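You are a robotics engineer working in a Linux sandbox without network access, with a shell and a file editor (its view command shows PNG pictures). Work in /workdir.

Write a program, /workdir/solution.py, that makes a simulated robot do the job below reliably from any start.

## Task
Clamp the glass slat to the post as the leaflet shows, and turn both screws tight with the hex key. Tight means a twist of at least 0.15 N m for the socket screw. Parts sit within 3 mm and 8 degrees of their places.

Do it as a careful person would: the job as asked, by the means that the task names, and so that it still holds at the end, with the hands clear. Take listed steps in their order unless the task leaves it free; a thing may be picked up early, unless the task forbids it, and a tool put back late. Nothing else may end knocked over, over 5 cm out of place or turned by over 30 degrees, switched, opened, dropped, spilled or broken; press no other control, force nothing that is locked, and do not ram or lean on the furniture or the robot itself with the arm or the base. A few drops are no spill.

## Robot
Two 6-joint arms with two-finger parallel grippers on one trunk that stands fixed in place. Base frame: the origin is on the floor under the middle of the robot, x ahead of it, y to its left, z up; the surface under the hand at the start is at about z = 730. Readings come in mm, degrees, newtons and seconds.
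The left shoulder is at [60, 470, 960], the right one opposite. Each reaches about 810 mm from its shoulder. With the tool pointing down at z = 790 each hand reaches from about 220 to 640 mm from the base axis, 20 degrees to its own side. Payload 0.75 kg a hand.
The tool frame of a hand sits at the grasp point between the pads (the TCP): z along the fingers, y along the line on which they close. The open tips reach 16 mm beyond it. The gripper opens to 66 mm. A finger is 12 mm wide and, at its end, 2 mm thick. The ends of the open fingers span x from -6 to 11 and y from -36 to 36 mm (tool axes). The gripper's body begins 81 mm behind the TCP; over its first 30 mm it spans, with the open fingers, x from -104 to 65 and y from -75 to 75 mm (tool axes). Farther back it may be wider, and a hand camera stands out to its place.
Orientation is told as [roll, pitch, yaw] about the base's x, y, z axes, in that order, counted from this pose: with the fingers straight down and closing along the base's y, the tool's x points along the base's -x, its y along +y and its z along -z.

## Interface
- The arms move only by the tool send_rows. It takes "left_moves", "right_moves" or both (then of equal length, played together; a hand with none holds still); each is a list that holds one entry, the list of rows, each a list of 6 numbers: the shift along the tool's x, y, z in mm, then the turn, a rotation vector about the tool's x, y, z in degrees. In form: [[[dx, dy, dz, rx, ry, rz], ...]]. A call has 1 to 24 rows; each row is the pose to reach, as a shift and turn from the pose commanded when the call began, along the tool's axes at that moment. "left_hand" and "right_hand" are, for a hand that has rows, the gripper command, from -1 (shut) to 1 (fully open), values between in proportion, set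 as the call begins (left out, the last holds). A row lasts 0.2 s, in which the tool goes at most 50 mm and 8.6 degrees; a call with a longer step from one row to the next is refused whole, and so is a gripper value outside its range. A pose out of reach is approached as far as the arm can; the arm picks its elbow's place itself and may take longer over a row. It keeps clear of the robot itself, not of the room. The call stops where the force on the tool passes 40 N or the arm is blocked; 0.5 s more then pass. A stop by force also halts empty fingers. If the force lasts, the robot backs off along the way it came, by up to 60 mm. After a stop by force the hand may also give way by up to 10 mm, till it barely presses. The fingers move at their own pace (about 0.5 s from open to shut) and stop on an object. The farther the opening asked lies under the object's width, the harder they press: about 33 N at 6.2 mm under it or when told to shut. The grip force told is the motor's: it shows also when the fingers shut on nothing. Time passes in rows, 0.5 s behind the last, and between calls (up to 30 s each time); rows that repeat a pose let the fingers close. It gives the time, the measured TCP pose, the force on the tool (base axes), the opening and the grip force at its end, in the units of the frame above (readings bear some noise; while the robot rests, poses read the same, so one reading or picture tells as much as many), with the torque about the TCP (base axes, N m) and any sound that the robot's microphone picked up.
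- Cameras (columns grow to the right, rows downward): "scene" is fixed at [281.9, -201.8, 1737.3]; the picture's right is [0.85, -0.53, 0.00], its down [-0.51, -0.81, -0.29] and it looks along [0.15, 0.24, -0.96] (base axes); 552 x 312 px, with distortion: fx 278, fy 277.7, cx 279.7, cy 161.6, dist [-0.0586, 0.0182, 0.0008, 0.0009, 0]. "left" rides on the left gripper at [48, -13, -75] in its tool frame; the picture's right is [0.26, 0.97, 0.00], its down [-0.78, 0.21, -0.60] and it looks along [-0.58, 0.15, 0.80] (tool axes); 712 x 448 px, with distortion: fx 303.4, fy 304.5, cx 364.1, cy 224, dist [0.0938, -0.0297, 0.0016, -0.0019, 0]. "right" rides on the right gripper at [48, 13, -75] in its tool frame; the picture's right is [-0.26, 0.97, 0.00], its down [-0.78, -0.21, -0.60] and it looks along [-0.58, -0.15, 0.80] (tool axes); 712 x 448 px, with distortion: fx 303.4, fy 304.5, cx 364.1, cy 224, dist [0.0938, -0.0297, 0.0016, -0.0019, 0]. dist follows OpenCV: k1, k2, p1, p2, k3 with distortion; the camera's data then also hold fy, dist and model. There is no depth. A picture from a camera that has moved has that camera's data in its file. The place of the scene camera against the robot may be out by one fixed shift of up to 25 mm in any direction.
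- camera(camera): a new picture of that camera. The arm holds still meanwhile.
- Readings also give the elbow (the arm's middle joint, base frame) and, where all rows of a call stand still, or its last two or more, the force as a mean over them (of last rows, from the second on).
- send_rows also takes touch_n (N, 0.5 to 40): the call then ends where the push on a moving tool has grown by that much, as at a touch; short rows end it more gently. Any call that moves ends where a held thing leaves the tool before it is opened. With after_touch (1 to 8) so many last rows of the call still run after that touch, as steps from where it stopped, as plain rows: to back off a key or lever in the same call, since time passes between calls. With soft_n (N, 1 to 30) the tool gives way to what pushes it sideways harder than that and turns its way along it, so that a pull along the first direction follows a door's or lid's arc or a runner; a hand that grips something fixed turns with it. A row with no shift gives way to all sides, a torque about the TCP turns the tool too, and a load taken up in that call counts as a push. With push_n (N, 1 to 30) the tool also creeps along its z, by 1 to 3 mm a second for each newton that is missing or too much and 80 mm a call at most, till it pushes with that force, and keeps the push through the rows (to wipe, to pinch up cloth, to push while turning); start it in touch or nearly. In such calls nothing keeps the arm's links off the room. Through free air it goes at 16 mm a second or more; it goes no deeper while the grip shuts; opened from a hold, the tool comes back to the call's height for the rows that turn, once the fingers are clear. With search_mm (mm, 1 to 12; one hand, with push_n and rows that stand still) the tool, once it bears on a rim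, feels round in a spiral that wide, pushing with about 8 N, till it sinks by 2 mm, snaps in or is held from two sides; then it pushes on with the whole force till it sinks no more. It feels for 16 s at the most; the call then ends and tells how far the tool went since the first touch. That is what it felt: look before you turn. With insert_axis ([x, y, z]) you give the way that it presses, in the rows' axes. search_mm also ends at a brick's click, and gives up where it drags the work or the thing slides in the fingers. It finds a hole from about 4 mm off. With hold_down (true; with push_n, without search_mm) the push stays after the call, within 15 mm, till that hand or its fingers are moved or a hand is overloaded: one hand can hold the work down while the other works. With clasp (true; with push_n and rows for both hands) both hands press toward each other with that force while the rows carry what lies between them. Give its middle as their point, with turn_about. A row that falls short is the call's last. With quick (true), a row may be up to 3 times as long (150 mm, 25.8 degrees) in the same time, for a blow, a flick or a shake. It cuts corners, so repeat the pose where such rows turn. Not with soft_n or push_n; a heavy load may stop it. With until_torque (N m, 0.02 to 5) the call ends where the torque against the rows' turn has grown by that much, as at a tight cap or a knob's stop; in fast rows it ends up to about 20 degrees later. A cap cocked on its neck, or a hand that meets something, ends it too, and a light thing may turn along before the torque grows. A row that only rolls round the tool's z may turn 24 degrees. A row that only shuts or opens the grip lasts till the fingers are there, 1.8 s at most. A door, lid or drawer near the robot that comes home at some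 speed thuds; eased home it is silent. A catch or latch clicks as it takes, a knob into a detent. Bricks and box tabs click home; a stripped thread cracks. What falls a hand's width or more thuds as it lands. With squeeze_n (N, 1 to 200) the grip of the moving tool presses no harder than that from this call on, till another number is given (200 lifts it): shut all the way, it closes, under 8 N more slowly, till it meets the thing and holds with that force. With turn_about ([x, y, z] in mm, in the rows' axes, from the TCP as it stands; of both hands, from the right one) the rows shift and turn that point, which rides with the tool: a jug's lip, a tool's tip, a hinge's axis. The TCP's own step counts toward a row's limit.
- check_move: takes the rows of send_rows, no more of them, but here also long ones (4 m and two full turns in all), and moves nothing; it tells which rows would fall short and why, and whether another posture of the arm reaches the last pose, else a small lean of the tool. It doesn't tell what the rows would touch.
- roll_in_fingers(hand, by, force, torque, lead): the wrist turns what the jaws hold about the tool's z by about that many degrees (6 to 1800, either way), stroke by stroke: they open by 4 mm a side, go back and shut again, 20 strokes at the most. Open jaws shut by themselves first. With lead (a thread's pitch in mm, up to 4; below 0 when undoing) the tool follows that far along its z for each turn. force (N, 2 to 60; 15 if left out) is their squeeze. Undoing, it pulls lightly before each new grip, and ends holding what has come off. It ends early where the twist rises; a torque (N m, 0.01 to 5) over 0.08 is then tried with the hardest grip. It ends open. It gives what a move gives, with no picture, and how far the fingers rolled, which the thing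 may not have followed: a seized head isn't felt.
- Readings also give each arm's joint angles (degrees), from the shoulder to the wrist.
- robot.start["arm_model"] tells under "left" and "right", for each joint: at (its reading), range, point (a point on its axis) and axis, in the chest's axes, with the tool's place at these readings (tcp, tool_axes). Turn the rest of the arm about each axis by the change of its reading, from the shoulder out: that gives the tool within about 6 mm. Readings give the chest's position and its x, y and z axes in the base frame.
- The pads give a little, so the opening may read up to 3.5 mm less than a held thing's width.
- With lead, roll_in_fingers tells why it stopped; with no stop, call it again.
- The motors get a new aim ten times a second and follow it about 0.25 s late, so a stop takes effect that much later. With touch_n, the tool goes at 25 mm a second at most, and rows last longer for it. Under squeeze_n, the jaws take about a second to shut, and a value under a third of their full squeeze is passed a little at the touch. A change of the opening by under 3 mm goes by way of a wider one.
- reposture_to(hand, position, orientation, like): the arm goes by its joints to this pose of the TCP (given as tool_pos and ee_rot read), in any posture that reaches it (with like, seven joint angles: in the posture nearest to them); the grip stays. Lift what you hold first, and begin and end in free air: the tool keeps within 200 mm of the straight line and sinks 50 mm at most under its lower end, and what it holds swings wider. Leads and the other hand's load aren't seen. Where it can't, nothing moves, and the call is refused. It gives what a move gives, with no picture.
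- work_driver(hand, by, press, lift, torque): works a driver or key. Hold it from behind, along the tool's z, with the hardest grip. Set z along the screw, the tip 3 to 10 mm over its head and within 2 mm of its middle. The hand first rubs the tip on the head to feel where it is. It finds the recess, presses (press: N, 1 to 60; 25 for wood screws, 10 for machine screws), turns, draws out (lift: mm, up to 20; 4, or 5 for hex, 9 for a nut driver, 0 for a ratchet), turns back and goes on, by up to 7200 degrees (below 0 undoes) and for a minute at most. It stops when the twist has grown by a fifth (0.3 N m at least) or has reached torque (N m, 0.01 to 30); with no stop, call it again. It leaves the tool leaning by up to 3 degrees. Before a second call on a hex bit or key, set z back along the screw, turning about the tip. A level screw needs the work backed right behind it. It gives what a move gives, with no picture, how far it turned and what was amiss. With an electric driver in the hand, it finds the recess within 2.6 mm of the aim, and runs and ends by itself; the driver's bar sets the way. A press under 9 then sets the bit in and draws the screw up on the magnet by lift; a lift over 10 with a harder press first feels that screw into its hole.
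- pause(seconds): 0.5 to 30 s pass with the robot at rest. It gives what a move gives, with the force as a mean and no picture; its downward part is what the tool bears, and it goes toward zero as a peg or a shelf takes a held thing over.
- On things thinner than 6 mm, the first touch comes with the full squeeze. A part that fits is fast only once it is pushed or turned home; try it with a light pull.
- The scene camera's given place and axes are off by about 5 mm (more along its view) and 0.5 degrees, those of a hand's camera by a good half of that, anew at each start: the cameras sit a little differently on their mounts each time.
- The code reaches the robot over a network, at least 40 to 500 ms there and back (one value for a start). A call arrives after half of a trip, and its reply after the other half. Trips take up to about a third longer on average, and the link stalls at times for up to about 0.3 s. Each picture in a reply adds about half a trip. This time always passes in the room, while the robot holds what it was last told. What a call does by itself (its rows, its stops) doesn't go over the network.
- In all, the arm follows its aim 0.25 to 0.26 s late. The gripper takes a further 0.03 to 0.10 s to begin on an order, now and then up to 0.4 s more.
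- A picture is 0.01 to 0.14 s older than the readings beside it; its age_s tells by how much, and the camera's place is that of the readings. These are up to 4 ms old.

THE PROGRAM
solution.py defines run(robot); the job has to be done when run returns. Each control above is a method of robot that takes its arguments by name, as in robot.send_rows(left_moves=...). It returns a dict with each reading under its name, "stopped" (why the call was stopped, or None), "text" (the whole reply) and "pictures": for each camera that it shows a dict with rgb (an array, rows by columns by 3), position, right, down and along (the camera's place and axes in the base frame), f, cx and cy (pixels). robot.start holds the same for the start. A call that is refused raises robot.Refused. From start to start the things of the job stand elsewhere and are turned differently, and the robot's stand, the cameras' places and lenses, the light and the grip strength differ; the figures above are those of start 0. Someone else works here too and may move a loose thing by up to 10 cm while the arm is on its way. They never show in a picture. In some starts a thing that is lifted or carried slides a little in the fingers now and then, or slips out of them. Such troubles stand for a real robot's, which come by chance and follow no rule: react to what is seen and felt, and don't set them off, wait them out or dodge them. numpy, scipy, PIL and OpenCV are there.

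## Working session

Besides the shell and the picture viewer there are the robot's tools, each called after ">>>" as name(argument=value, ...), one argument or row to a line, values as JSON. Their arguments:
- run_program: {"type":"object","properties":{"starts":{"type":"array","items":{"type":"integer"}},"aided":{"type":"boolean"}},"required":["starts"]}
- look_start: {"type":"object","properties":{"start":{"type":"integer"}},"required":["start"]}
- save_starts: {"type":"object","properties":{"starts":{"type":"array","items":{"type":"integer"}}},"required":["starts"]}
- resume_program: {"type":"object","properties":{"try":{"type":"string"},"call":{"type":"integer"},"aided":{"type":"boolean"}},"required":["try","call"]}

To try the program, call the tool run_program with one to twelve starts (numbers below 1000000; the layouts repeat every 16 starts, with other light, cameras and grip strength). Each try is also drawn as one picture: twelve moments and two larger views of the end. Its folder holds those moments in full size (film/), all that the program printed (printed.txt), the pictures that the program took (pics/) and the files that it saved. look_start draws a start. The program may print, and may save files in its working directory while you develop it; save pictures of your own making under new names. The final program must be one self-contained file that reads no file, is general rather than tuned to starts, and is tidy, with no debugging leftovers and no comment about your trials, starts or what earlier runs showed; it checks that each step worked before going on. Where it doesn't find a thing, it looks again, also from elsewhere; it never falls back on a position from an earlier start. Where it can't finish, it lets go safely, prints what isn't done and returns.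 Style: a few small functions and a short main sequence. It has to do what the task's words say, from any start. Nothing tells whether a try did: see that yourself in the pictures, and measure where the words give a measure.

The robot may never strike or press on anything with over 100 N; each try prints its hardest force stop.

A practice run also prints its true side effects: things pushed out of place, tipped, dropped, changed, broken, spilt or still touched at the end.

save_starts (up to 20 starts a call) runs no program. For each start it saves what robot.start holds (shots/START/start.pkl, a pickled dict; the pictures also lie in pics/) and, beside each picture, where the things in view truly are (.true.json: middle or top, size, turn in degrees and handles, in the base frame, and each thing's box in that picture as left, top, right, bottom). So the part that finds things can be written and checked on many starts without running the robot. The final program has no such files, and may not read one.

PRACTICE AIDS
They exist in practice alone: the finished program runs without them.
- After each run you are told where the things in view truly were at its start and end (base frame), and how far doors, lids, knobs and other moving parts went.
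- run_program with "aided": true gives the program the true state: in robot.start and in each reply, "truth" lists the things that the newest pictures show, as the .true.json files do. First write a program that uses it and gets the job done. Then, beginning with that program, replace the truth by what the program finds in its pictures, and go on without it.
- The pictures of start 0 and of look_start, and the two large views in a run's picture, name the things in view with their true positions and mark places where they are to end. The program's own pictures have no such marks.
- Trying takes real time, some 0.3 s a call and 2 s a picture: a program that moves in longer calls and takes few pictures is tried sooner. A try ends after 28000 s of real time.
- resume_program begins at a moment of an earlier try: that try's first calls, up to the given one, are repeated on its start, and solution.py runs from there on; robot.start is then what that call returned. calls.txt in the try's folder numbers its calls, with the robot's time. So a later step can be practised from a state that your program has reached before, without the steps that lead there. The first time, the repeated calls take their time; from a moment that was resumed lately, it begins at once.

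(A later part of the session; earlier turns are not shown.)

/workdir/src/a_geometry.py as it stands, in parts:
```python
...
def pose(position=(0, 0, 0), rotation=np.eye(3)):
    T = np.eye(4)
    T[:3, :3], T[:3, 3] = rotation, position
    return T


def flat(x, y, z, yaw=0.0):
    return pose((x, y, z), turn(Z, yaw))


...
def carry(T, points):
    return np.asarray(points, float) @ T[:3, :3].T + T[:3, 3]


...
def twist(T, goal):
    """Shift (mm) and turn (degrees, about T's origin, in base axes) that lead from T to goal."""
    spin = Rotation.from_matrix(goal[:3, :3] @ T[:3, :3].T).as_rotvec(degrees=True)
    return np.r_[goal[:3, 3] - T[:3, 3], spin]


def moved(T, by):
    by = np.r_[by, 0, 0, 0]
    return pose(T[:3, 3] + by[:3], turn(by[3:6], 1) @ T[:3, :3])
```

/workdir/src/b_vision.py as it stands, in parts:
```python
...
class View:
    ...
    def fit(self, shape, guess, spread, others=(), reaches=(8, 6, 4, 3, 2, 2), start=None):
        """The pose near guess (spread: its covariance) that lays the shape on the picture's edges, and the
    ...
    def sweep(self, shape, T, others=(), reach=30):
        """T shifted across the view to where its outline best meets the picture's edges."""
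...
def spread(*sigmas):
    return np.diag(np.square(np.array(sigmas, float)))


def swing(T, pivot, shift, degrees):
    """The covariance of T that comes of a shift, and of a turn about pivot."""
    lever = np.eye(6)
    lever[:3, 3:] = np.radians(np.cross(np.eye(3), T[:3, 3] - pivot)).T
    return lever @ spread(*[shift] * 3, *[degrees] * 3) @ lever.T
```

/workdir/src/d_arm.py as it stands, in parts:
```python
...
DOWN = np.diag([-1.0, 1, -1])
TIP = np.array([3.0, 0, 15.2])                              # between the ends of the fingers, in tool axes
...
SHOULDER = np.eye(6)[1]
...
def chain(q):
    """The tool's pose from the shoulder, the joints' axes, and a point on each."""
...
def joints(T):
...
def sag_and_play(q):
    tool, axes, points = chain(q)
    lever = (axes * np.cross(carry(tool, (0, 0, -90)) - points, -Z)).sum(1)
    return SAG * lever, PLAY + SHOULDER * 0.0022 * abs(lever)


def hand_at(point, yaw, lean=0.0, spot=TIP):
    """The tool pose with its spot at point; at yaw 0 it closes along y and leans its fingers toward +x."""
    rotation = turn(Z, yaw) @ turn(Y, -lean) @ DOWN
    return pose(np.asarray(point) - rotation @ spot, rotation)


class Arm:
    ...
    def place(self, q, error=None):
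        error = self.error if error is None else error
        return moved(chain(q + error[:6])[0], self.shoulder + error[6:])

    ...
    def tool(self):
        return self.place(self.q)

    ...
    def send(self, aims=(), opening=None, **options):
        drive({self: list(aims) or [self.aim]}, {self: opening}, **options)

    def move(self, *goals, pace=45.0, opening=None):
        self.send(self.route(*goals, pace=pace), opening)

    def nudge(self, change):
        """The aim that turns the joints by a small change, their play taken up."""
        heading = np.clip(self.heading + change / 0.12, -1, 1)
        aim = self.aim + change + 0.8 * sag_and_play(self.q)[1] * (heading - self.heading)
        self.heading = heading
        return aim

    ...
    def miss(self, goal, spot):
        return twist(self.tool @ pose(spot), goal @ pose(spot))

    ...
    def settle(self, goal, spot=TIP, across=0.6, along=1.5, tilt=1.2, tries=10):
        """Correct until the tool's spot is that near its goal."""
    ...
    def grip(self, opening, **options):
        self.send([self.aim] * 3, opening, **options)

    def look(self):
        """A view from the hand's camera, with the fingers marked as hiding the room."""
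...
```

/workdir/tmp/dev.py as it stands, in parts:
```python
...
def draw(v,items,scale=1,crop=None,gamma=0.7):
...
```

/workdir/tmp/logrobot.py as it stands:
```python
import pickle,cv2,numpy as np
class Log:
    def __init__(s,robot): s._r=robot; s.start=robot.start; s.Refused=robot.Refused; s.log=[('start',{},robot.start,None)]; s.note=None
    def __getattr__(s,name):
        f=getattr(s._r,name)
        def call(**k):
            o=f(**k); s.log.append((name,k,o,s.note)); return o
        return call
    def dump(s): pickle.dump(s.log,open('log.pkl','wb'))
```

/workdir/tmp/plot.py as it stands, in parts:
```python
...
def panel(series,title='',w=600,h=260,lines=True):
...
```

>>> run_program(
  starts=[0,15,6],
  aided=true,
)

```text
start 0: the program ran to its end; ended at 161 s after 128 calls; force stops 0; side effects: none; picture: runs/012_start0/film.png
truly, at the start (base frame, mm): clamp post middle [352.0, 10.0, 762.0], turned -90.0 degrees; glass slat middle [408.0, 225.0, 758.0], turned 0.0 degrees; safety pin middle [373.0, -194.0, 754.0], turned 137.0 degrees; rubber pad middle [338.0, 325.0, 753.0], turned -90.0 degrees; clamp cover middle [495.0, 374.0, 751.0], turned 139.0 degrees; safety pin middle [298.0, -214.0, 754.0], turned 16.0 degrees; rubber pad middle [408.0, 325.0, 753.0], turned -90.0 degrees; clamp cover middle [405.0, 393.0, 751.0], turned -45.0 degrees; socket screw middle [412.0, -358.0, 759.0], turned 58.0 degrees; socket screw middle [420.0, -183.0, 759.0], turned -8.0 degrees; hex key middle [523.0, -240.0, 796.0], turned -90.0 degrees; cream job board middle [463.0, 10.0, 758.0], turned -90.0 degrees; clamping jig middle [533.0, 10.0, 759.0], turned -90.0 degrees
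truly, at the end (base frame, mm): clamp post middle [352.0, 10.0, 762.0], turned -90.0 degrees; glass slat middle [408.0, 225.0, 758.0], turned 0.0 degrees; safety pin middle [373.0, -194.0, 754.0], turned 137.0 degrees; rubber pad middle [338.0, 325.0, 753.0], turned -90.0 degrees; clamp cover middle [495.0, 374.0, 751.0], turned 139.0 degrees; safety pin middle [298.0, -214.0, 754.0], turned 16.0 degrees; rubber pad middle [408.0, 325.0, 753.0], turned -90.0 degrees; clamp cover middle [405.0, 393.0, 751.0], turned -45.0 degrees; socket screw middle [420.0, -183.0, 759.0], turned -8.0 degrees; cloth middle [552.0, -561.0, 741.0]; hex key middle [523.0, -240.0, 796.0], turned -90.0 degrees
left 0.79 [-14.1 -17.9   2.1  -2.2   0.2  -1.8]
left 0.8 [-0.9  0.7  0.1  0.  -0.2 -0.2]
left 0.76 [-0.5  0.9  0.4  0.2 -0.1  0.1]
left 0.77 [-0.2  0.1 -0.6 -0.   0.1  0. ]
left 0.8 [-0.5 -0.2  0.3 -0.1 -0.1  0.2]
left 0.77 [ 0.2  0.4  0.2  0.1  0.  -0. ]
right 0.85 [-2.5 -8.1 -2.7 -1.1  0.9  0.7]
right 0.86 [ 0.1 -1.2  0.   0.  -0.3  0.1]
right 0.8 [ 0.  -0.5 -0.2 -0.2 -0.1 -0.1]
right 0.82 [-0.4  0.1 -0.6  0.   0.2 -0.1]
right 0.73 [-0.9 -0.9  0.2 -0.  -0.1 -0.7]
right 0.85 [-0.2 -0.2  0.1  0.1  0.2  0.1]
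[532.98  12.03 742.  ] 0.33715849212155247 [array([-0.15,  0.06,  0.09,  1.59,  1.64, -1.9 ,  3.06, -1.08,  0.12]), array([ 0.3 , -0.29,  0.24, -0.23, -1.07,  1.35, -0.55,  0.83, -1.92])] 14.752608007
h [3.4 0.6 1.2 1.7 0.7 1.4 1.1 1.3 0.9] z [ 4.7 -0.5 -0.5  1.6  1.4  0.1 -0.8  0.2  0.1] r [0.6 0.1 0.4 0.4 0.4 0.2 0.1 0.4 0.3]
h [1.3 0.3 0.9 1.5 1.6 3.1 2.7 1.1 1.7] z [ 3.2  1.9  0.1  1.3  1.2 -2.5  2.2 -0.5 -1.9] r [0.4 0.4 0.1 0.4 0.1 0.5 0.3 0.2 0.6]
h [1.6 0.7 0.8 0.5 0.2] z [3.4 2.1 0.6 0.4 0.5] r [0.3 0.3 0.1 0.2 0.2]
h [1.2 1.8 2.1 0.2] z [2.5 2.9 0.4 0.5] r [0.6 0.4 0.4 0.2]
h [1.1 0.8 0.8 1.4 1.3 0.6 1.6 2.  1.7] z [ 3.7  5.2  0.7 -0.2 -0.4 -0.6 -0.8 -0.6  0.9] r [0.7 0.8 0.3 0.1 0.  0.3 0.6 0.6 0.3]
h [4.  1.1 1.  1.8 1.8 2.  1.7 1.7 1.6] z [ 4.3  0.9  0.8 -1.  -1.2  2.2  2.1  0.4  0.2] r [0.6 0.3 0.1 0.4 0.2 0.5 0.6 0.3 0.3]
h [0.4 1.6 0.5 0.5 1.1 1.3 0.9 1.2 0.9] z [ 1.9  3.5  2.   1.8 -1.6 -1.2  0.6  0.5 -1.1] r [0.4 0.6 0.3 0.2 0.3 0.5 0.2 0.3 0.3]
h [1.5 1.7 0.7 0.3 2.4 1.3 2.  0.7 1.2] z [ 4.4  5.2  0.1 -1.7 -2.   0.9  0.7 -0.5 -0.6] r [0.6 0.5 0.3 0.2 0.7 0.3 0.4 0.3 0.4]
h [1.5 1.3 1.5 0.7 0.8 0.8 1.3 1.  1.7] z [ 0.2  2.6  2.7  1.5  1.4  1.1 -1.8 -0.8  1.9] r [0.5 0.4 0.4 0.2 0.1 0.1 0.2 0.2 0.2]
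h [3.5 0.6 0.9 1.6 0.4] z [ 3.9  2.6 -0.6 -0.9  0.4] r [0.5 0.1 0.3 0.2 0.3]
h [4.3 1.8 0.9 0.8 0.3] z [ 4.8  3.5 -1.7  0.2  0.5] r [0.4 0.4 0.2 0.2 0.3]
h [0.7 1.6 1.3 0.8 0.2] z [ 2.2  5.6  1.  -0.2 -1. ] r [0.6 0.9 0.1 0.1 0.3]
h [2.9 0.4] z [3.9 0.9] r [0.4 0.2]
h [1.7 1.2 0.9 1.6 1.2 1.5 0.6 0.8 1.1] z [ 1.4  4.3  3.   1.5 -1.3 -2.4 -0.8  0.5  0.7] r [0.6 0.2 0.3 0.4 0.2 0.6 0.2 0.4 0.2]

start 15: the program ran to its end; ended at 181 s after 122 calls; force stops 0; side effects: none; picture: runs/012_start15/film.png
truly, at the start (base frame, mm): clamp post middle [349.0, -167.0, 762.0], turned 94.0 degrees; glass slat middle [408.0, 75.0, 758.0], turned 0.0 degrees; rubber pad middle [338.0, 175.0, 753.0], turned -90.0 degrees; clamp cover middle [567.0, 84.0, 751.0], turned 115.0 degrees; safety pin middle [405.0, -488.0, 754.0], turned 79.0 degrees; rubber pad middle [408.0, 175.0, 753.0], turned -90.0 degrees; clamp cover middle [595.0, 240.0, 751.0], turned 158.0 degrees; socket screw middle [455.0, -323.0, 759.0], turned -162.0 degrees; socket screw middle [391.0, -432.0, 759.0], turned 100.0 degrees; hex key middle [523.0, -390.0, 796.0], turned -90.0 degrees; cream job board middle [463.0, -140.0, 758.0], turned -90.0 degrees; clamping jig middle [533.0, -140.0, 759.0], turned -90.0 degrees
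truly, at the end (base frame, mm): clamp post middle [349.0, -167.0, 762.0], turned 94.0 degrees; glass slat middle [408.0, 75.0, 758.0], turned 0.0 degrees; safety pin middle [291.0, -388.0, 754.0], turned -174.0 degrees; rubber pad middle [338.0, 175.0, 753.0], turned -90.0 degrees; clamp cover middle [567.0, 84.0, 751.0], turned 115.0 degrees; safety pin middle [405.0, -488.0, 754.0], turned 79.0 degrees; rubber pad middle [408.0, 175.0, 753.0], turned -90.0 degrees; clamp cover middle [595.0, 240.0, 751.0], turned 158.0 degrees; socket screw middle [455.0, -323.0, 759.0], turned -162.0 degrees; socket screw middle [391.0, -432.0, 759.0], turned 100.0 degrees; hex key middle [523.0, -390.0, 796.0], turned -90.0 degrees; cloth middle [552.0, -711.0, 741.0]; cream job board middle [463.0, -140.0, 758.0], turned -90.0 degrees
left 0.87 [-15.6  -1.3  -9.5  -5.6   3.3   2.4]
left 0.86 [ 1.7  1.4  2.6 -0.4 -0.4  0.3]
left 0.87 [-0.6 -0.1  1.  -0.   0.1  0.1]
left 0.82 [-0.9 -0.1 -0.4 -0.1  0.2 -0.1]
left 0.86 [-0.9 -0.4 -0.9 -0.   0.1 -0.1]
left 0.85 [ 0.6  0.5  0.7 -0.  -0.2 -0. ]
right 0.86 [16.5  3.2  1.6 -0.3 -3.   1.9]
right 0.82 [ 1.3  2.7  0.   0.1 -0.6 -0.1]
right 0.81 [ 0.2  4.8  1.5  0.2 -0.5 -0.2]
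right 0.8 [ 4.   4.7  1.6 -0.2 -0.5  0.2]
right 0.86 [-3.6 -4.3 -0.3 -0.1  0.1  0.4]
right 0.83 [-0.3 -0.4 -0.  -0.1 -0.6 -0. ]
[ 525.84 -136.29  742.  ] 0.27602508776238754 [array([-0.75,  0.22, -0.12,  4.  ,  2.93,  3.58, -1.51, -2.31, -1.63]), array([ 0.2 , -0.57,  0.92,  2.1 ,  1.89,  1.78,  3.05, -1.87,  6.07])] 19.05206918
h [1.3 0.4 0.6 1.3 0.3] z [1.6 2.7 2.5 1.2 0.7] r [0.5 0.2 0.3 0.6 0.4]
h [2.  1.3 0.9 0.6 0.8 0.8 0.6 0.6 0.8] z [ 2.9  1.   0.5  0.5  0.6  2.4  0.7  0.4 -1.4] r [0.3 0.1 0.3 0.5 0.5 0.3 0.2 0.3 0.3]
h [2.1 0.7 1.1 1.4 1.9 1.1 1.6 0.3] z [ 1.1  2.5 -1.3 -0.4  1.6  1.  -0.6 -1. ] r [0.6 0.2 0.2 0.2 0.5 0.3 0.3 0.1]
h [0.9 1.5 0.6 1.9 1.3 1.3 0.5 0.5] z [ 3.   3.2 -1.  -1.5  1.2  1.1  1.   0.7] r [0.3 0.3 0.2 0.2 0.4 0.2 0.1 0.2]
h [1.9 0.9 1.1 0.5 0.1] z [ 3.5  4.4  4.  -0.7 -0.2] r [0.4 0.5 0.5 0.3 0.2]
h [0.7 0.6 0.8 0.8 0.7 1.3 1.2 1.4 1.1] z [ 1.2  2.   1.5  1.2  1.1  1.1  0.9 -0.6  0.2] r [0.4 0.4 0.4 0.1 0.1 0.5 0.4 0.4 0.2]
h [2.4 1.3 1.2 1.2 0.6 1.3 1.4 0.9 1.6] z [ 1.8  5.5  2.2  0.9 -0.9 -1.4 -1.5 -1.4 -1.2] r [0.6 0.7 0.3 0.1 0.2 0.5 0.6 0.4 0.3]
h [2.8 2.1 1.  1.8 1.1 2.3 0.7 0.7 1.1] z [ 2.8  1.6  1.2  1.1  0.4 -2.3  0.4  0.4 -1.6] r [0.6 0.2 0.5 0.4 0.2 0.6 0.2 0.3 0.2]
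h [1.  1.  0.6 0.6 1.5 1.1 0.3] z [ 3.9  4.8  0.2 -1.  -0.6 -0.9 -0.5] r [0.4 0.5 0.2 0.3 0.2 0.2 0.1]
h [2.  2.  0.2] z [3.2 0.5 0.1] r [0.5 0.4 0.3]
h [3.  0.4] z [3.2 1. ] r [0.5 0.2]
h [1.1 1.  0.9 1.4 0.8 1.  1.3 1.3 1.3] z [ 3.   3.7  3.2 -2.1 -1.3  0.6  0.9 -2.  -2. ] r [0.4 0.6 0.5 0.5 0.4 0.2 0.1 0.5 0.4]
h [1.9 1.5 1.5 0.3] z [1.6 2.7 0.3 0.1] r [0.5 0.3 0.5 0.3]
h [0.7 1.1 1.2 0.6 0.4] z [ 3.   4.1  2.5 -0.1 -0.8] r [0.4 0.5 0.5 0.2 0.2]

start 6: the program ran to its end; ended at 184 s after 133 calls; force stops 0; side effects: none; picture: runs/012_start6/film.png
truly, at the start (base frame, mm): clamp post middle [398.0, -5.0, 762.0], turned 76.0 degrees; glass slat middle [458.0, 275.0, 758.0], turned 0.0 degrees; safety pin middle [422.0, -272.0, 754.0], turned 90.0 degrees; rubber pad middle [388.0, 375.0, 753.0], turned -90.0 degrees; clamp cover middle [392.0, 458.0, 751.0], turned 131.0 degrees; safety pin middle [428.0, -330.0, 754.0], turned 158.0 degrees; rubber pad middle [458.0, 375.0, 753.0], turned -90.0 degrees; clamp cover middle [678.0, 451.0, 751.0], turned -3.0 degrees; socket screw middle [494.0, -147.0, 759.0], turned -88.0 degrees; socket screw middle [336.0, -203.0, 759.0], turned -131.0 degrees; hex key middle [573.0, -190.0, 796.0], turned -90.0 degrees; cream job board middle [513.0, 60.0, 758.0], turned -90.0 degrees; clamping jig middle [583.0, 60.0, 759.0], turned -90.0 degrees
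truly, at the end (base frame, mm): clamp post middle [398.0, -5.0, 762.0], turned 76.0 degrees; glass slat middle [458.0, 275.0, 758.0], turned 0.0 degrees; rubber pad middle [388.0, 375.0, 753.0], turned -90.0 degrees; clamp cover middle [392.0, 458.0, 751.0], turned 131.0 degrees; rubber pad middle [458.0, 375.0, 753.0], turned -90.0 degrees; clamp cover middle [678.0, 451.0, 751.0], turned -3.0 degrees; socket screw middle [494.0, -147.0, 759.0], turned -88.0 degrees; socket screw middle [336.0, -203.0, 759.0], turned -131.0 degrees; cloth middle [602.0, -511.0, 741.0]; hex key middle [573.0, -190.0, 796.0], turned -90.0 degrees
left 0.9 [16.8  2.1  4.   1.1 -1.2 -1.1]
left 0.87 [ 1.4 -0.6 -0.8  0.1 -0.2  0.2]
left 0.84 [-0.2  0.8  0.1  0.1 -0.2 -0.1]
left 0.83 [ 1.  -0.9 -0.4  0.1  0.  -0.2]
left 0.88 [-0.9 -1.2 -0.7  0.1  0.3 -0. ]
left 0.88 [0.5 0.1 0.1 0.1 0.  0.2]
right 0.89 [12.  10.   9.4 -0.5 -2.5  2. ]
right 0.88 [ 0.7  0.3 -1.5 -0.4  0.  -0.1]
right 0.85 [ 1.5  0.1 -0.9 -0.4 -0.2 -0.1]
right 0.84 [ 0.2  1.5 -0.2 -0.1  0.1  0.2]
right 0.87 [-0.2  1.1  0.6  0.1  0.1  0.1]
right 0.83 [ 0.6 -0.5 -0.5 -0.2 -0.2 -0.1]
[579.33  60.66 742.  ] 0.17041633548819876 [array([ 0.83, -0.3 ,  0.3 , -1.7 ,  0.11, -0.32, -3.01, -1.62, -1.98]), array([-1.13, -0.51,  0.11,  2.68,  1.45, -0.1 ,  0.43,  1.45, -3.57])] 15.601405019000001
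h [3.1 1.2 1.8 1.5 0.8 2.4 1.3 2.3 0.5] z [ 1.8  3.5  1.8  0.7 -1.2 -1.8  1.2  1.3 -1.1] r [0.4 0.4 0.3 0.3 0.3 0.6 0.3 0.4 0.2]
h [0.5 2.  0.9 1.3 1.8 2.5 1.5 2.3 0.8] z [ 3.3  4.4  2.   0.6 -2.3  0.6 -2.2 -2.9 -0.3] r [0.4 0.7 0.3 0.1 0.5 0.2 0.5 0.6 0.3]
h [3.4 2.2 1.3 2.4 0.9 0.9 2.5 1.5 1.3] z [ 3.   1.7  0.6  0.3  0.7  1.   0.7 -0.1 -0.8] r [0.4 0.5 0.7 0.5 0.2 0.4 0.6 0.4 0.2]
h [2.4 2.9 2.7 2.1 1.6 0.9 1.3 2.1 0.8] z [-0.5  3.5  1.9 -0.   1.3 -0.1 -0.9 -2.9 -0.5] r [0.5 0.8 0.2 0.2 0.2 0.2 0.6 0.6 0.1]
h [2.2 2.1 2.2 1.8 2.4 0.4] z [ 5.6  6.3  1.9 -3.1 -4.2 -1.2] r [0.5 0.7 0.5 0.5 0.7 0.1]
h [3.9 0.7 1.4 2.1 0.6 1.2 0.9 2.8 1.4] z [ 3.6  2.2  1.   0.1 -0.4 -0.8 -0.4  2.1 -1.6] r [0.6 0.1 0.3 0.4 0.2 0.2 0.2 0.4 0.4]
h [3.2 1.  0.3 1.1 2.2 1.4 1.5 1.6 2.1] z [ 3.9  2.5 -1.7  0.9  0.8 -1.5 -0.1  1.   0.9] r [0.4 0.1 0.2 0.3 0.6 0.3 0.3 0.1 0.5]
h [3.6 1.3 2.6 1.7 2.6 1.7 1.5 2.1 1.1] z [ 2.5  5.1  2.6 -1.1 -1.8  1.2 -1.7 -2.2 -1.6] r [0.5 0.4 0.7 0.4 0.7 0.1 0.  0.7 0.4]
h [3.3 2.2 0.5 0.8 0.2] z [2.4 2.1 1.6 1.3 0.5] r [0.3 0.2 0.5 0.6 0.4]
h [2.4 0.5 0.3] z [5.5 1.  0.3] r [0.4 0.2 0.2]
h [2.8 0.4 0.3 1.7 1.2 1.1 0.6 1.2 0.9] z [ 1.6  2.2  2.1  1.2 -0.  -0.4  0.7  0.7  0.5] r [0.6 0.2 0.2 0.5 0.2 0.1 0.1 0.2 0.2]
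h [0.7 0.6 2.6 0.8 1.2 1.1 1.9 0.5 1.1] z [ 3.7  4.9  1.3 -0.5 -1.5  1.2 -0.6 -1.6 -1.9] r [0.4 0.5 0.6 0.2 0.6 0.2 0.6 0.4 0.4]
h [1.6 1.2 1.2 0.5] z [2.7 2.7 2.2 0.3] r [0.3 0.3 0.4 0.2]
h [1.4 1.7 2.5 0.4] z [ 1.2  2.5 -0.4 -0.8] r [0.5 0.4 0.4 0.4]
```

```bash
cd /workdir; for d in runs/012*; do echo $d; cat $d/printed.txt | sed 's/  */ /g'; done
```

```text
runs/012_start0
left 0.79 [-14.1 -17.9 2.1 -2.2 0.2 -1.8]
left 0.8 [-0.9 0.7 0.1 0. -0.2 -0.2]
left 0.76 [-0.5 0.9 0.4 0.2 -0.1 0.1]
left 0.77 [-0.2 0.1 -0.6 -0. 0.1 0. ]
left 0.8 [-0.5 -0.2 0.3 -0.1 -0.1 0.2]
left 0.77 [ 0.2 0.4 0.2 0.1 0. -0. ]
right 0.85 [-2.5 -8.1 -2.7 -1.1 0.9 0.7]
right 0.86 [ 0.1 -1.2 0. 0. -0.3 0.1]
right 0.8 [ 0. -0.5 -0.2 -0.2 -0.1 -0.1]
right 0.82 [-0.4 0.1 -0.6 0. 0.2 -0.1]
right 0.73 [-0.9 -0.9 0.2 -0. -0.1 -0.7]
right 0.85 [-0.2 -0.2 0.1 0.1 0.2 0.1]
[532.98 12.03 742. ] 0.33715849212155247 [array([-0.15, 0.06, 0.09, 1.59, 1.64, -1.9 , 3.06, -1.08, 0.12]), array([ 0.3 , -0.29, 0.24, -0.23, -1.07, 1.35, -0.55, 0.83, -1.92])] 14.752608007
h [3.4 0.6 1.2 1.7 0.7 1.4 1.1 1.3 0.9] z [ 4.7 -0.5 -0.5 1.6 1.4 0.1 -0.8 0.2 0.1] r [0.6 0.1 0.4 0.4 0.4 0.2 0.1 0.4 0.3]
h [1.3 0.3 0.9 1.5 1.6 3.1 2.7 1.1 1.7] z [ 3.2 1.9 0.1 1.3 1.2 -2.5 2.2 -0.5 -1.9] r [0.4 0.4 0.1 0.4 0.1 0.5 0.3 0.2 0.6]
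h [1.6 0.7 0.8 0.5 0.2] z [3.4 2.1 0.6 0.4 0.5] r [0.3 0.3 0.1 0.2 0.2]
h [1.2 1.8 2.1 0.2] z [2.5 2.9 0.4 0.5] r [0.6 0.4 0.4 0.2]
h [1.1 0.8 0.8 1.4 1.3 0.6 1.6 2. 1.7] z [ 3.7 5.2 0.7 -0.2 -0.4 -0.6 -0.8 -0.6 0.9] r [0.7 0.8 0.3 0.1 0. 0.3 0.6 0.6 0.3]
h [4. 1.1 1. 1.8 1.8 2. 1.7 1.7 1.6] z [ 4.3 0.9 0.8 -1. -1.2 2.2 2.1 0.4 0.2] r [0.6 0.3 0.1 0.4 0.2 0.5 0.6 0.3 0.3]
h [0.4 1.6 0.5 0.5 1.1 1.3 0.9 1.2 0.9] z [ 1.9 3.5 2. 1.8 -1.6 -1.2 0.6 0.5 -1.1] r [0.4 0.6 0.3 0.2 0.3 0.5 0.2 0.3 0.3]
h [1.5 1.7 0.7 0.3 2.4 1.3 2. 0.7 1.2] z [ 4.4 5.2 0.1 -1.7 -2. 0.9 0.7 -0.5 -0.6] r [0.6 0.5 0.3 0.2 0.7 0.3 0.4 0.3 0.4]
h [1.5 1.3 1.5 0.7 0.8 0.8 1.3 1. 1.7] z [ 0.2 2.6 2.7 1.5 1.4 1.1 -1.8 -0.8 1.9] r [0.5 0.4 0.4 0.2 0.1 0.1 0.2 0.2 0.2]
h [3.5 0.6 0.9 1.6 0.4] z [ 3.9 2.6 -0.6 -0.9 0.4] r [0.5 0.1 0.3 0.2 0.3]
h [4.3 1.8 0.9 0.8 0.3] z [ 4.8 3.5 -1.7 0.2 0.5] r [0.4 0.4 0.2 0.2 0.3]
h [0.7 1.6 1.3 0.8 0.2] z [ 2.2 5.6 1. -0.2 -1. ] r [0.6 0.9 0.1 0.1 0.3]
h [2.9 0.4] z [3.9 0.9] r [0.4 0.2]
h [1.7 1.2 0.9 1.6 1.2 1.5 0.6 0.8 1.1] z [ 1.4 4.3 3. 1.5 -1.3 -2.4 -0.8 0.5 0.7] r [0.6 0.2 0.3 0.4 0.2 0.6 0.2 0.4 0.2]
runs/012_start15
left 0.87 [-15.6 -1.3 -9.5 -5.6 3.3 2.4]
left 0.86 [ 1.7 1.4 2.6 -0.4 -0.4 0.3]
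left 0.87 [-0.6 -0.1 1. -0. 0.1 0.1]
left 0.82 [-0.9 -0.1 -0.4 -0.1 0.2 -0.1]
left 0.86 [-0.9 -0.4 -0.9 -0. 0.1 -0.1]
left 0.85 [ 0.6 0.5 0.7 -0. -0.2 -0. ]
right 0.86 [16.5 3.2 1.6 -0.3 -3. 1.9]
right 0.82 [ 1.3 2.7 0. 0.1 -0.6 -0.1]
right 0.81 [ 0.2 4.8 1.5 0.2 -0.5 -0.2]
right 0.8 [ 4. 4.7 1.6 -0.2 -0.5 0.2]
right 0.86 [-3.6 -4.3 -0.3 -0.1 0.1 0.4]
right 0.83 [-0.3 -0.4 -0. -0.1 -0.6 -0. ]
[ 525.84 -136.29 742. ] 0.27602508776238754 [array([-0.75, 0.22, -0.12, 4. , 2.93, 3.58, -1.51, -2.31, -1.63]), array([ 0.2 , -0.57, 0.92, 2.1 , 1.89, 1.78, 3.05, -1.87, 6.07])] 19.05206918
h [1.3 0.4 0.6 1.3 0.3] z [1.6 2.7 2.5 1.2 0.7] r [0.5 0.2 0.3 0.6 0.4]
h [2. 1.3 0.9 0.6 0.8 0.8 0.6 0.6 0.8] z [ 2.9 1. 0.5 0.5 0.6 2.4 0.7 0.4 -1.4] r [0.3 0.1 0.3 0.5 0.5 0.3 0.2 0.3 0.3]
h [2.1 0.7 1.1 1.4 1.9 1.1 1.6 0.3] z [ 1.1 2.5 -1.3 -0.4 1.6 1. -0.6 -1. ] r [0.6 0.2 0.2 0.2 0.5 0.3 0.3 0.1]
h [0.9 1.5 0.6 1.9 1.3 1.3 0.5 0.5] z [ 3. 3.2 -1. -1.5 1.2 1.1 1. 0.7] r [0.3 0.3 0.2 0.2 0.4 0.2 0.1 0.2]
h [1.9 0.9 1.1 0.5 0.1] z [ 3.5 4.4 4. -0.7 -0.2] r [0.4 0.5 0.5 0.3 0.2]
h [0.7 0.6 0.8 0.8 0.7 1.3 1.2 1.4 1.1] z [ 1.2 2. 1.5 1.2 1.1 1.1 0.9 -0.6 0.2] r [0.4 0.4 0.4 0.1 0.1 0.5 0.4 0.4 0.2]
h [2.4 1.3 1.2 1.2 0.6 1.3 1.4 0.9 1.6] z [ 1.8 5.5 2.2 0.9 -0.9 -1.4 -1.5 -1.4 -1.2] r [0.6 0.7 0.3 0.1 0.2 0.5 0.6 0.4 0.3]
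h [2.8 2.1 1. 1.8 1.1 2.3 0.7 0.7 1.1] z [ 2.8 1.6 1.2 1.1 0.4 -2.3 0.4 0.4 -1.6] r [0.6 0.2 0.5 0.4 0.2 0.6 0.2 0.3 0.2]
h [1. 1. 0.6 0.6 1.5 1.1 0.3] z [ 3.9 4.8 0.2 -1. -0.6 -0.9 -0.5] r [0.4 0.5 0.2 0.3 0.2 0.2 0.1]
h [2. 2. 0.2] z [3.2 0.5 0.1] r [0.5 0.4 0.3]
h [3. 0.4] z [3.2 1. ] r [0.5 0.2]
h [1.1 1. 0.9 1.4 0.8 1. 1.3 1.3 1.3] z [ 3. 3.7 3.2 -2.1 -1.3 0.6 0.9 -2. -2. ] r [0.4 0.6 0.5 0.5 0.4 0.2 0.1 0.5 0.4]
h [1.9 1.5 1.5 0.3] z [1.6 2.7 0.3 0.1] r [0.5 0.3 0.5 0.3]
h [0.7 1.1 1.2 0.6 0.4] z [ 3. 4.1 2.5 -0.1 -0.8] r [0.4 0.5 0.5 0.2 0.2]
runs/012_start6
left 0.9 [16.8 2.1 4. 1.1 -1.2 -1.1]
left 0.87 [ 1.4 -0.6 -0.8 0.1 -0.2 0.2]
left 0.84 [-0.2 0.8 0.1 0.1 -0.2 -0.1]
left 0.83 [ 1. -0.9 -0.4 0.1 0. -0.2]
left 0.88 [-0.9 -1.2 -0.7 0.1 0.3 -0. ]
left 0.88 [0.5 0.1 0.1 0.1 0. 0.2]
right 0.89 [12. 10. 9.4 -0.5 -2.5 2. ]
right 0.88 [ 0.7 0.3 -1.5 -0.4 0. -0.1]
right 0.85 [ 1.5 0.1 -0.9 -0.4 -0.2 -0.1]
right 0.84 [ 0.2 1.5 -0.2 -0.1 0.1 0.2]
right 0.87 [-0.2 1.1 0.6 0.1 0.1 0.1]
right 0.83 [ 0.6 -0.5 -0.5 -0.2 -0.2 -0.1]
[579.33 60.66 742. ] 0.17041633548819876 [array([ 0.83, -0.3 , 0.3 , -1.7 , 0.11, -0.32, -3.01, -1.62, -1.98]), array([-1.13, -0.51, 0.11, 2.68, 1.45, -0.1 , 0.43, 1.45, -3.57])] 15.601405019000001
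h [3.1 1.2 1.8 1.5 0.8 2.4 1.3 2.3 0.5] z [ 1.8 3.5 1.8 0.7 -1.2 -1.8 1.2 1.3 -1.1] r [0.4 0.4 0.3 0.3 0.3 0.6 0.3 0.4 0.2]
h [0.5 2. 0.9 1.3 1.8 2.5 1.5 2.3 0.8] z [ 3.3 4.4 2. 0.6 -2.3 0.6 -2.2 -2.9 -0.3] r [0.4 0.7 0.3 0.1 0.5 0.2 0.5 0.6 0.3]
h [3.4 2.2 1.3 2.4 0.9 0.9 2.5 1.5 1.3] z [ 3. 1.7 0.6 0.3 0.7 1. 0.7 -0.1 -0.8] r [0.4 0.5 0.7 0.5 0.2 0.4 0.6 0.4 0.2]
h [2.4 2.9 2.7 2.1 1.6 0.9 1.3 2.1 0.8] z [-0.5 3.5 1.9 -0. 1.3 -0.1 -0.9 -2.9 -0.5] r [0.5 0.8 0.2 0.2 0.2 0.2 0.6 0.6 0.1]
h [2.2 2.1 2.2 1.8 2.4 0.4] z [ 5.6 6.3 1.9 -3.1 -4.2 -1.2] r [0.5 0.7 0.5 0.5 0.7 0.1]
h [3.9 0.7 1.4 2.1 0.6 1.2 0.9 2.8 1.4] z [ 3.6 2.2 1. 0.1 -0.4 -0.8 -0.4 2.1 -1.6] r [0.6 0.1 0.3 0.4 0.2 0.2 0.2 0.4 0.4]
h [3.2 1. 0.3 1.1 2.2 1.4 1.5 1.6 2.1] z [ 3.9 2.5 -1.7 0.9 0.8 -1.5 -0.1 1. 0.9] r [0.4 0.1 0.2 0.3 0.6 0.3 0.3 0.1 0.5]
h [3.6 1.3 2.6 1.7 2.6 1.7 1.5 2.1 1.1] z [ 2.5 5.1 2.6 -1.1 -1.8 1.2 -1.7 -2.2 -1.6] r [0.5 0.4 0.7 0.4 0.7 0.1 0. 0.7 0.4]
h [3.3 2.2 0.5 0.8 0.2] z [2.4 2.1 1.6 1.3 0.5] r [0.3 0.2 0.5 0.6 0.4]
h [2.4 0.5 0.3] z [5.5 1. 0.3] r [0.4 0.2 0.2]
h [2.8 0.4 0.3 1.7 1.2 1.1 0.6 1.2 0.9] z [ 1.6 2.2 2.1 1.2 -0. -0.4 0.7 0.7 0.5] r [0.6 0.2 0.2 0.5 0.2 0.1 0.1 0.2 0.2]
h [0.7 0.6 2.6 0.8 1.2 1.1 1.9 0.5 1.1] z [ 3.7 4.9 1.3 -0.5 -1.5 1.2 -0.6 -1.6 -1.9] r [0.4 0.5 0.6 0.2 0.6 0.2 0.6 0.4 0.4]
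h [1.6 1.2 1.2 0.5] z [2.7 2.7 2.2 0.3] r [0.3 0.3 0.4 0.2]
h [1.4 1.7 2.5 0.4] z [ 1.2 2.5 -0.4 -0.8] r [0.5 0.4 0.4 0.4]
```

```bash
cd /workdir/tmp; cat > an8.py <<'E'
import sys; sys.path.insert(0,'/workdir/src')
from e_bench import *
import pickle,glob; from plot import panel
np.set_printoptions(suppress=True,precision=2,linewidth=200)
def qof(o,s): return joints(pose(np.array(o[s+'_tool_pos'])-[60,470 if s=='left' else -470,960],Rotation.from_euler('xyz',o[s+'_ee_rot'],degrees=True).as_matrix()@DOWN))
D=[]
for f in sorted(glob.glob('/workdir/runs/012*/log.pkl')):
    log=pickle.load(open(f,'rb')); q={s:qof(log[0][2],s) for s in ('left','right')}; aim={s:q[s]-sag_and_play(q[s])[0] for s in q}
    for n,k,o,_ in log:
        if n!='send_rows': continue
        for s in q:
            if s+'_moves' not in k: continue
            r=k[s+'_moves'][0]; a=joints(chain(aim[s])[0]@moved(pose(),r[-1])); qq=qof(o,s)
            if len(r)==1: D.append((a-aim[s],qq-q[s],a-qq+sag_and_play(qq)[0],aim[s]-q[s]+sag_and_play(qq)[0]))
            aim[s],q[s]=a,qq
D=np.array(D); print(D.shape)
for d in D[:24]: print('da',d[0][:5],'dq',d[1][:5],'lag',d[2][:5])
ims=[panel([(D[:,0,j],D[:,1,j])],f'joint {j}: dq vs daim',360,300,False) for j in range(5)]
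im2=[panel([(D[:,0,j]+D[:,3,j],D[:,1,j])],f'joint {j}: dq vs (aim-q before)',360,300,False) for j in range(5)]
cv2.imwrite('a.png',np.vstack([np.hstack(ims),np.hstack(im2)])[...,::-1])
E
python3 an8.py | sed 's/  */ /g'
```

```text
(251, 4, 6)
da [-0.17 -0.47 -1.55 0.51 0.72] dq [-0.18 0.08 -1.18 0.36 0.59] lag [-0.4 0.75 -0.88 0.38 0.37]
da [-0.05 0.19 0.23 0.02 0.03] dq [-0.29 0.03 -0.05 0.37 -0.06] lag [-0.16 0.91 -0.6 0.02 0.47]
da [ 0.33 0.1 0.32 -0.38 0.11] dq [ 0.08 0.24 0.01 -0.43 0.33] lag [ 0.09 0.77 -0.29 0.07 0.24]
da [ 0.23 -1.07 -0.28 0.14 -0.09] dq [ 0.18 -0.01 -0.02 -0. 0.04] lag [ 0.14 -0.29 -0.54 0.22 0.11]
da [-0.03 -0.98 -0.12 0.06 -0.23] dq [ 0.06 -0.18 0.04 0.05 -0.5 ] lag [ 0.05 -1.09 -0.7 0.23 0.39]
da [-0.14 -0.04 0.29 -0.01 0.42] dq [ 0.01 -0.06 -0.06 0.08 0.33] lag [-0.1 -1.07 -0.36 0.14 0.48]
da [-0.18 0.21 0.36 -0.1 -0.1 ] dq [-0.16 0. 0.19 -0.06 0.16] lag [-0.12 -0.87 -0.19 0.1 0.21]
da [ 0.11 -0.07 -0.11 0.01 -0.65] dq [-0.01 -0.08 0.12 -0.01 -0.61] lag [ 0. -0.85 -0.42 0.13 0.17]
da [ 0.03 -1.97 -0.77 0.2 0.29] dq [-0.02 0.15 -0.52 0.13 0.45] lag [ 0.25 -1.31 0.03 0.21 -0.27]
da [ 0.04 -0.26 0.39 -0. -0.1 ] dq [-0.01 -0.26 0.05 0.15 -0.22] lag [ 0.3 -1.31 0.37 0.06 -0.15]
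da [ 0.02 -0.1 0.44 -0.15 0.07] dq [ 0.02 -0.07 0.35 -0.04 0.13] lag [ 0.31 -1.35 0.46 -0.05 -0.21]
da [ 0.02 -0.1 -0.35 -0.12 -0.37] dq [ 0.18 -0.11 0.15 -0.06 -0.34] lag [ 0.15 -1.34 -0.05 -0.11 -0.24]
da [-0.24 -0.04 -0.67 -0.14 0.06] dq [ 0.01 0.01 -0.79 -0.1 0.19] lag [-0.1 -1.38 0.07 -0.14 -0.37]
da [-0.23 0.14 1.2 0. 0.05] dq [-0.18 -0.07 1.11 -0.2 -0.3 ] lag [-0.15 -1.18 0.16 0.07 -0.03]
da [ 0.1 -0.16 -1.19 0.38 0.05] dq [-0.14 -0.21 -0.24 0.38 -0.01] lag [ 0.08 -1.12 -0.79 0.07 0.04]
da [ 0.24 1.05 -0.12 -0.04 -0.01] dq [ 0.08 0.04 -0.34 -0.07 -0.09] lag [ 0.24 -0.1 -0.56 0.1 0.11]
da [ 0.04 -1.63 -1.12 0.05 0.39] dq [-0.02 0.03 -0.34 0.02 0.21] lag [ 0.3 -0.68 -0.65 0.08 0.14]
da [ 0.05 -0.59 -0.06 0.03 0.15] dq [ 0.01 -0.03 -0.26 0.03 0.09] lag [ 0.34 -1.24 -0.45 0.09 0.2 ]
da [ 0.05 -0.11 0.35 -0.07 0.2 ] dq [ 0.05 -0.04 0.02 -0. 0.02] lag [ 0.34 -1.31 -0.13 0.02 0.38]
da [ 0.02 -0.08 0.27 -0.11 0.06] dq [ 0.02 -0.05 0.1 -0.01 0.04] lag [ 0.34 -1.34 0.05 -0.07 0.39]
da [-0.19 -1.7 -0.41 0.22 -0.06] dq [ 0.02 -0.05 0.16 0.21 -0.2 ] lag [-0.13 -0.74 -0.07 0.11 -0.32]
da [-0.24 -0.59 -0.59 -0.11 -0. ] dq [-0.16 -0.06 -0.41 0.08 -0.25] lag [-0.22 -1.27 -0.26 -0.07 -0.06]
da [ 0.02 -0.12 0.64 -0.17 0.78] dq [-0.02 0.03 -0.03 -0.09 0.57] lag [-0.19 -1.43 0.41 -0.16 0.14]
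da [-0.03 -2.6 0.33 0.11 0.13] dq [ 0. -0.37 0.97 -0.12 -0.59] lag [-0.26 -1.95 1.03 0.2 -0.32]
```

View /workdir/tmp/a.png

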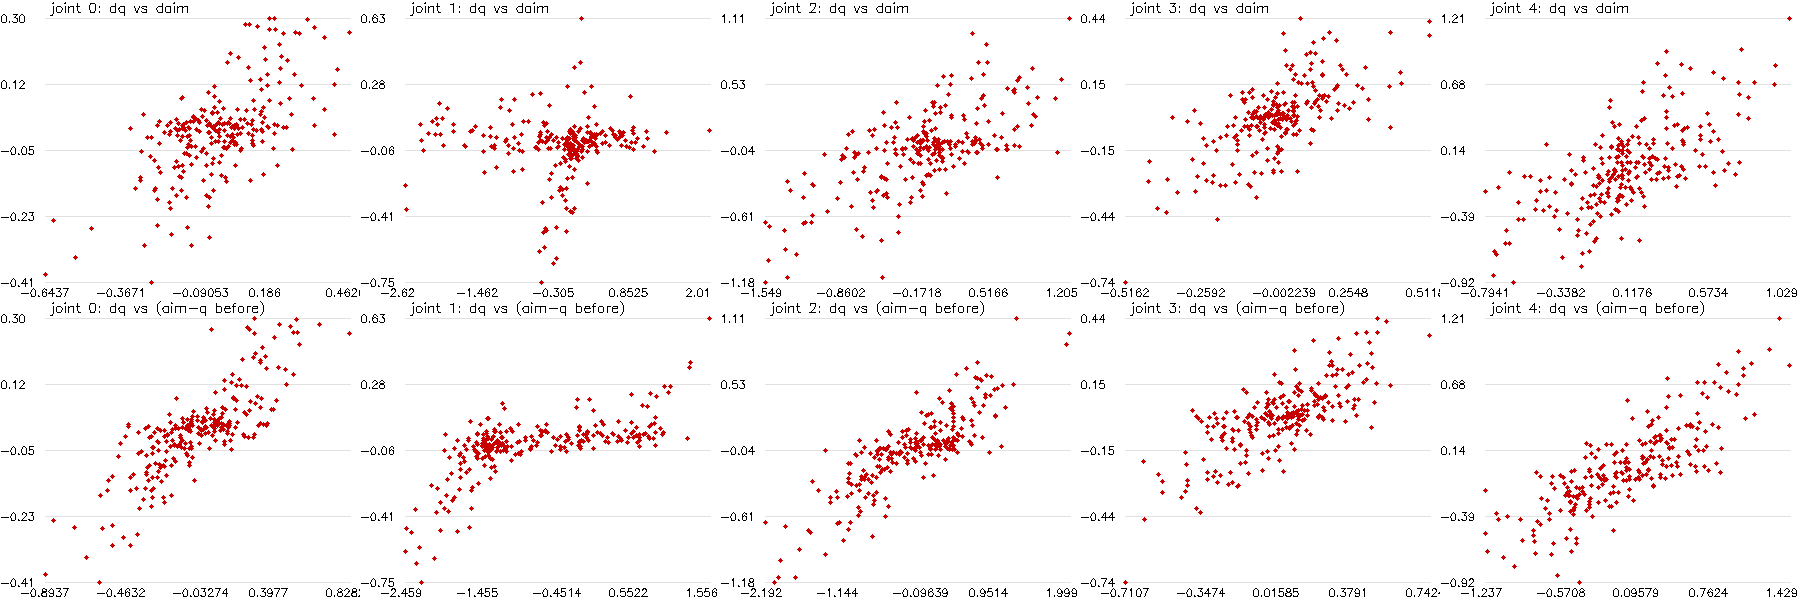

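```bash
cd /workdir; cp runs/012_start0/cal.pkl tmp/cal0.pkl; cp runs/012_start15/cal.pkl tmp/cal15.pkl; cp runs/012_start6/cal.pkl tmp/cal6.pkl
cat > tmp/exp.py <<'E'
import sys,time,pickle; sys.path[:0]=['/workdir/tmp','/workdir/src']
from e_bench import *
from logrobot import Log
from dev import draw
np.set_printoptions(suppress=True,precision=1,linewidth=200)
def dbg(*a):
    with open('dbg.txt','a') as f: print(*[round(float(x),2) if isinstance(x,(float,np.floating)) else x for x in a],file=f)
def setup(robot,s):
    arms=[Arm(robot,x) for x in ('left','right')]; jig,c=pickle.load(open(f'/workdir/tmp/cal{s}.pkl','rb'))
    for a,(e,m) in zip(arms,c): a.error,a.mount=e,m
    return arms,jig
N=[0]
def snap(v,items,name=''):
    N[0]+=1; cv2.imwrite(f'v{N[0]:03d}{name}.jpg',draw(v,items,2,gamma=.6)[...,::-1])
def wrapmain(main):
    def run(robot):
        robot=Log(robot)
        try: main(robot)
        finally: robot.dump()
    return run
def pick(arm,shape,place,z,yaw,opening=30):
    g=lambda dz:hand_at(place[:3,3]+(0,0,z+dz),yaw,spot=np.array([1.5,0,15.2]))
    arm.move(moved(arm.tool,(0,0,max(0,900-arm.tool[2,3]))),g(100),g(30),opening=opening)
    for sh in (4,1.5):
        v=arm.look(); place,q=v.fit(shape,place,spread(sh,sh,.7,.2,.2,.1),start=v.sweep(shape,place,reach=5*sh)); dbg('pick',q,place[:3,3]); snap(v,[(shape,place)])
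        arm.move(g(14 if sh==4 else 0),pace=8)
    arm.settle(g(0),across=1.0,along=1.5); dbg('miss',arm.miss(g(0),TIP))
    arm.grip(0); held=inv(arm.tool)@place; dbg('width',arm.width,arm.reply[arm.side+'_grasp_force'],held[:3,3]); held[1,3]=0
    arm.move(g(60),pace=15)
    v=arm.look(); T,q=v.fit(shape,arm.tool@held,spread(1.5,1.5,1.5,2,2,.1)); snap(v,[(shape,T)]); dbg('held',q,twist(held,inv(arm.tool)@T))
    return held
E
cat > solution.py <<'E'
import sys; sys.path[:0]=['/workdir/tmp']
from exp import *
def main(robot):
    (L,A),jig=setup(robot,0); post=flat(381,12,742)
    held=pick(A,PIN,flat(373,-192,742),15,0); spot=held[:3,3]
    def at(dx,dy,dz): return hand_at(carry(post,(-62+dx,-62+dy,10+dz)),0,spot=spot)
    A.move(moved(A.tool,(0,0,30)),at(0,0,70),at(0,0,12))
    v=A.look(); post,q=v.fit(POST,post,swing(post,v.camera[:3,3],2,.4)); dbg('post',q,post[:3,3]); snap(v,[(POST,post),(PIN,A.tool@held)])
    for dx,dy in ((0,0),(0,1),(0,-1.5),(1.5,0),(-1.5,0),(0,2.2),(2.2,0),(-3,0),(0,-3)):
        A.move(at(dx,dy,8),at(dx,dy,4),pace=3); A.settle(at(dx,dy,3),spot,across=.8,along=2,tries=6)
        pos=lambda:carry(inv(post),carry(A.tool,spot))-(-62,-62,10)
        dbg('try',dx,dy,pos())
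        a=A.nudge(SHOULDER*.15); A.send([(a+A.aim)/2,a]); dbg('  ',pos(),A.reply['right_force'])
        for i in range(4):
            A.send([A.aim+SHOULDER*.15*k for k in (1,2,3,4)]); dbg('  ',pos(),A.reply['right_force'])
            if pos()[2]<-3.5: break
        A.move(moved(A.tool,(0,0,15)),pace=5)
        v=A.look(); T,q=v.fit(PIN,A.tool@held,spread(1.5,1.5,1.5,3,3,.1)); dbg('held',q,twist(held,inv(A.tool)@T)); P,q=v.fit(POST,post,swing(post,v.camera[:3,3],1,.3)); dbg('post',q,twist(post,P))
        snap(v,[(POST,P),(PIN,T)])
run=wrapmain(main)
E
```

```text
(no output)
```

>>> run_program(
  starts=[0],
  aided=true,
)

```text
start 0: the program ran to its end; ended at 130 s after 122 calls; force stops 0; side effects: glass pin0 is still touched; picture: runs/013_start0/film.png
truly, at the start (base frame, mm): clamp post middle [352.0, 10.0, 762.0], turned -90.0 degrees; glass slat middle [408.0, 225.0, 758.0], turned 0.0 degrees; safety pin middle [373.0, -194.0, 754.0], turned 137.0 degrees; rubber pad middle [338.0, 325.0, 753.0], turned -90.0 degrees; clamp cover middle [495.0, 374.0, 751.0], turned 139.0 degrees; safety pin middle [298.0, -214.0, 754.0], turned 16.0 degrees; rubber pad middle [408.0, 325.0, 753.0], turned -90.0 degrees; clamp cover middle [405.0, 393.0, 751.0], turned -45.0 degrees; socket screw middle [412.0, -358.0, 759.0], turned 58.0 degrees; socket screw middle [420.0, -183.0, 759.0], turned -8.0 degrees; hex key middle [523.0, -240.0, 796.0], turned -90.0 degrees; cream job board middle [463.0, 10.0, 758.0], turned -90.0 degrees; clamping jig middle [533.0, 10.0, 759.0], turned -90.0 degrees
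truly, at the end (base frame, mm): clamp post middle [350.0, 8.0, 762.0], turned -90.0 degrees; glass slat middle [408.0, 225.0, 758.0], turned 0.0 degrees; safety pin middle [319.0, -56.0, 775.0], turned 140.0 degrees; rubber pad middle [338.0, 325.0, 753.0], turned -90.0 degrees; clamp cover middle [495.0, 374.0, 751.0], turned 139.0 degrees; safety pin middle [298.0, -214.0, 754.0], turned 16.0 degrees; rubber pad middle [408.0, 325.0, 753.0], turned -90.0 degrees; clamp cover middle [405.0, 393.0, 751.0], turned -45.0 degrees; socket screw middle [412.0, -358.0, 759.0], turned 58.0 degrees; cream job board middle [463.0, 10.0, 758.0], turned -90.0 degrees; clamping jig middle [533.0, 10.0, 759.0], turned -90.0 degrees; hex key middle [523.0, -240.0, 796.0], turned -90.0 degrees
```

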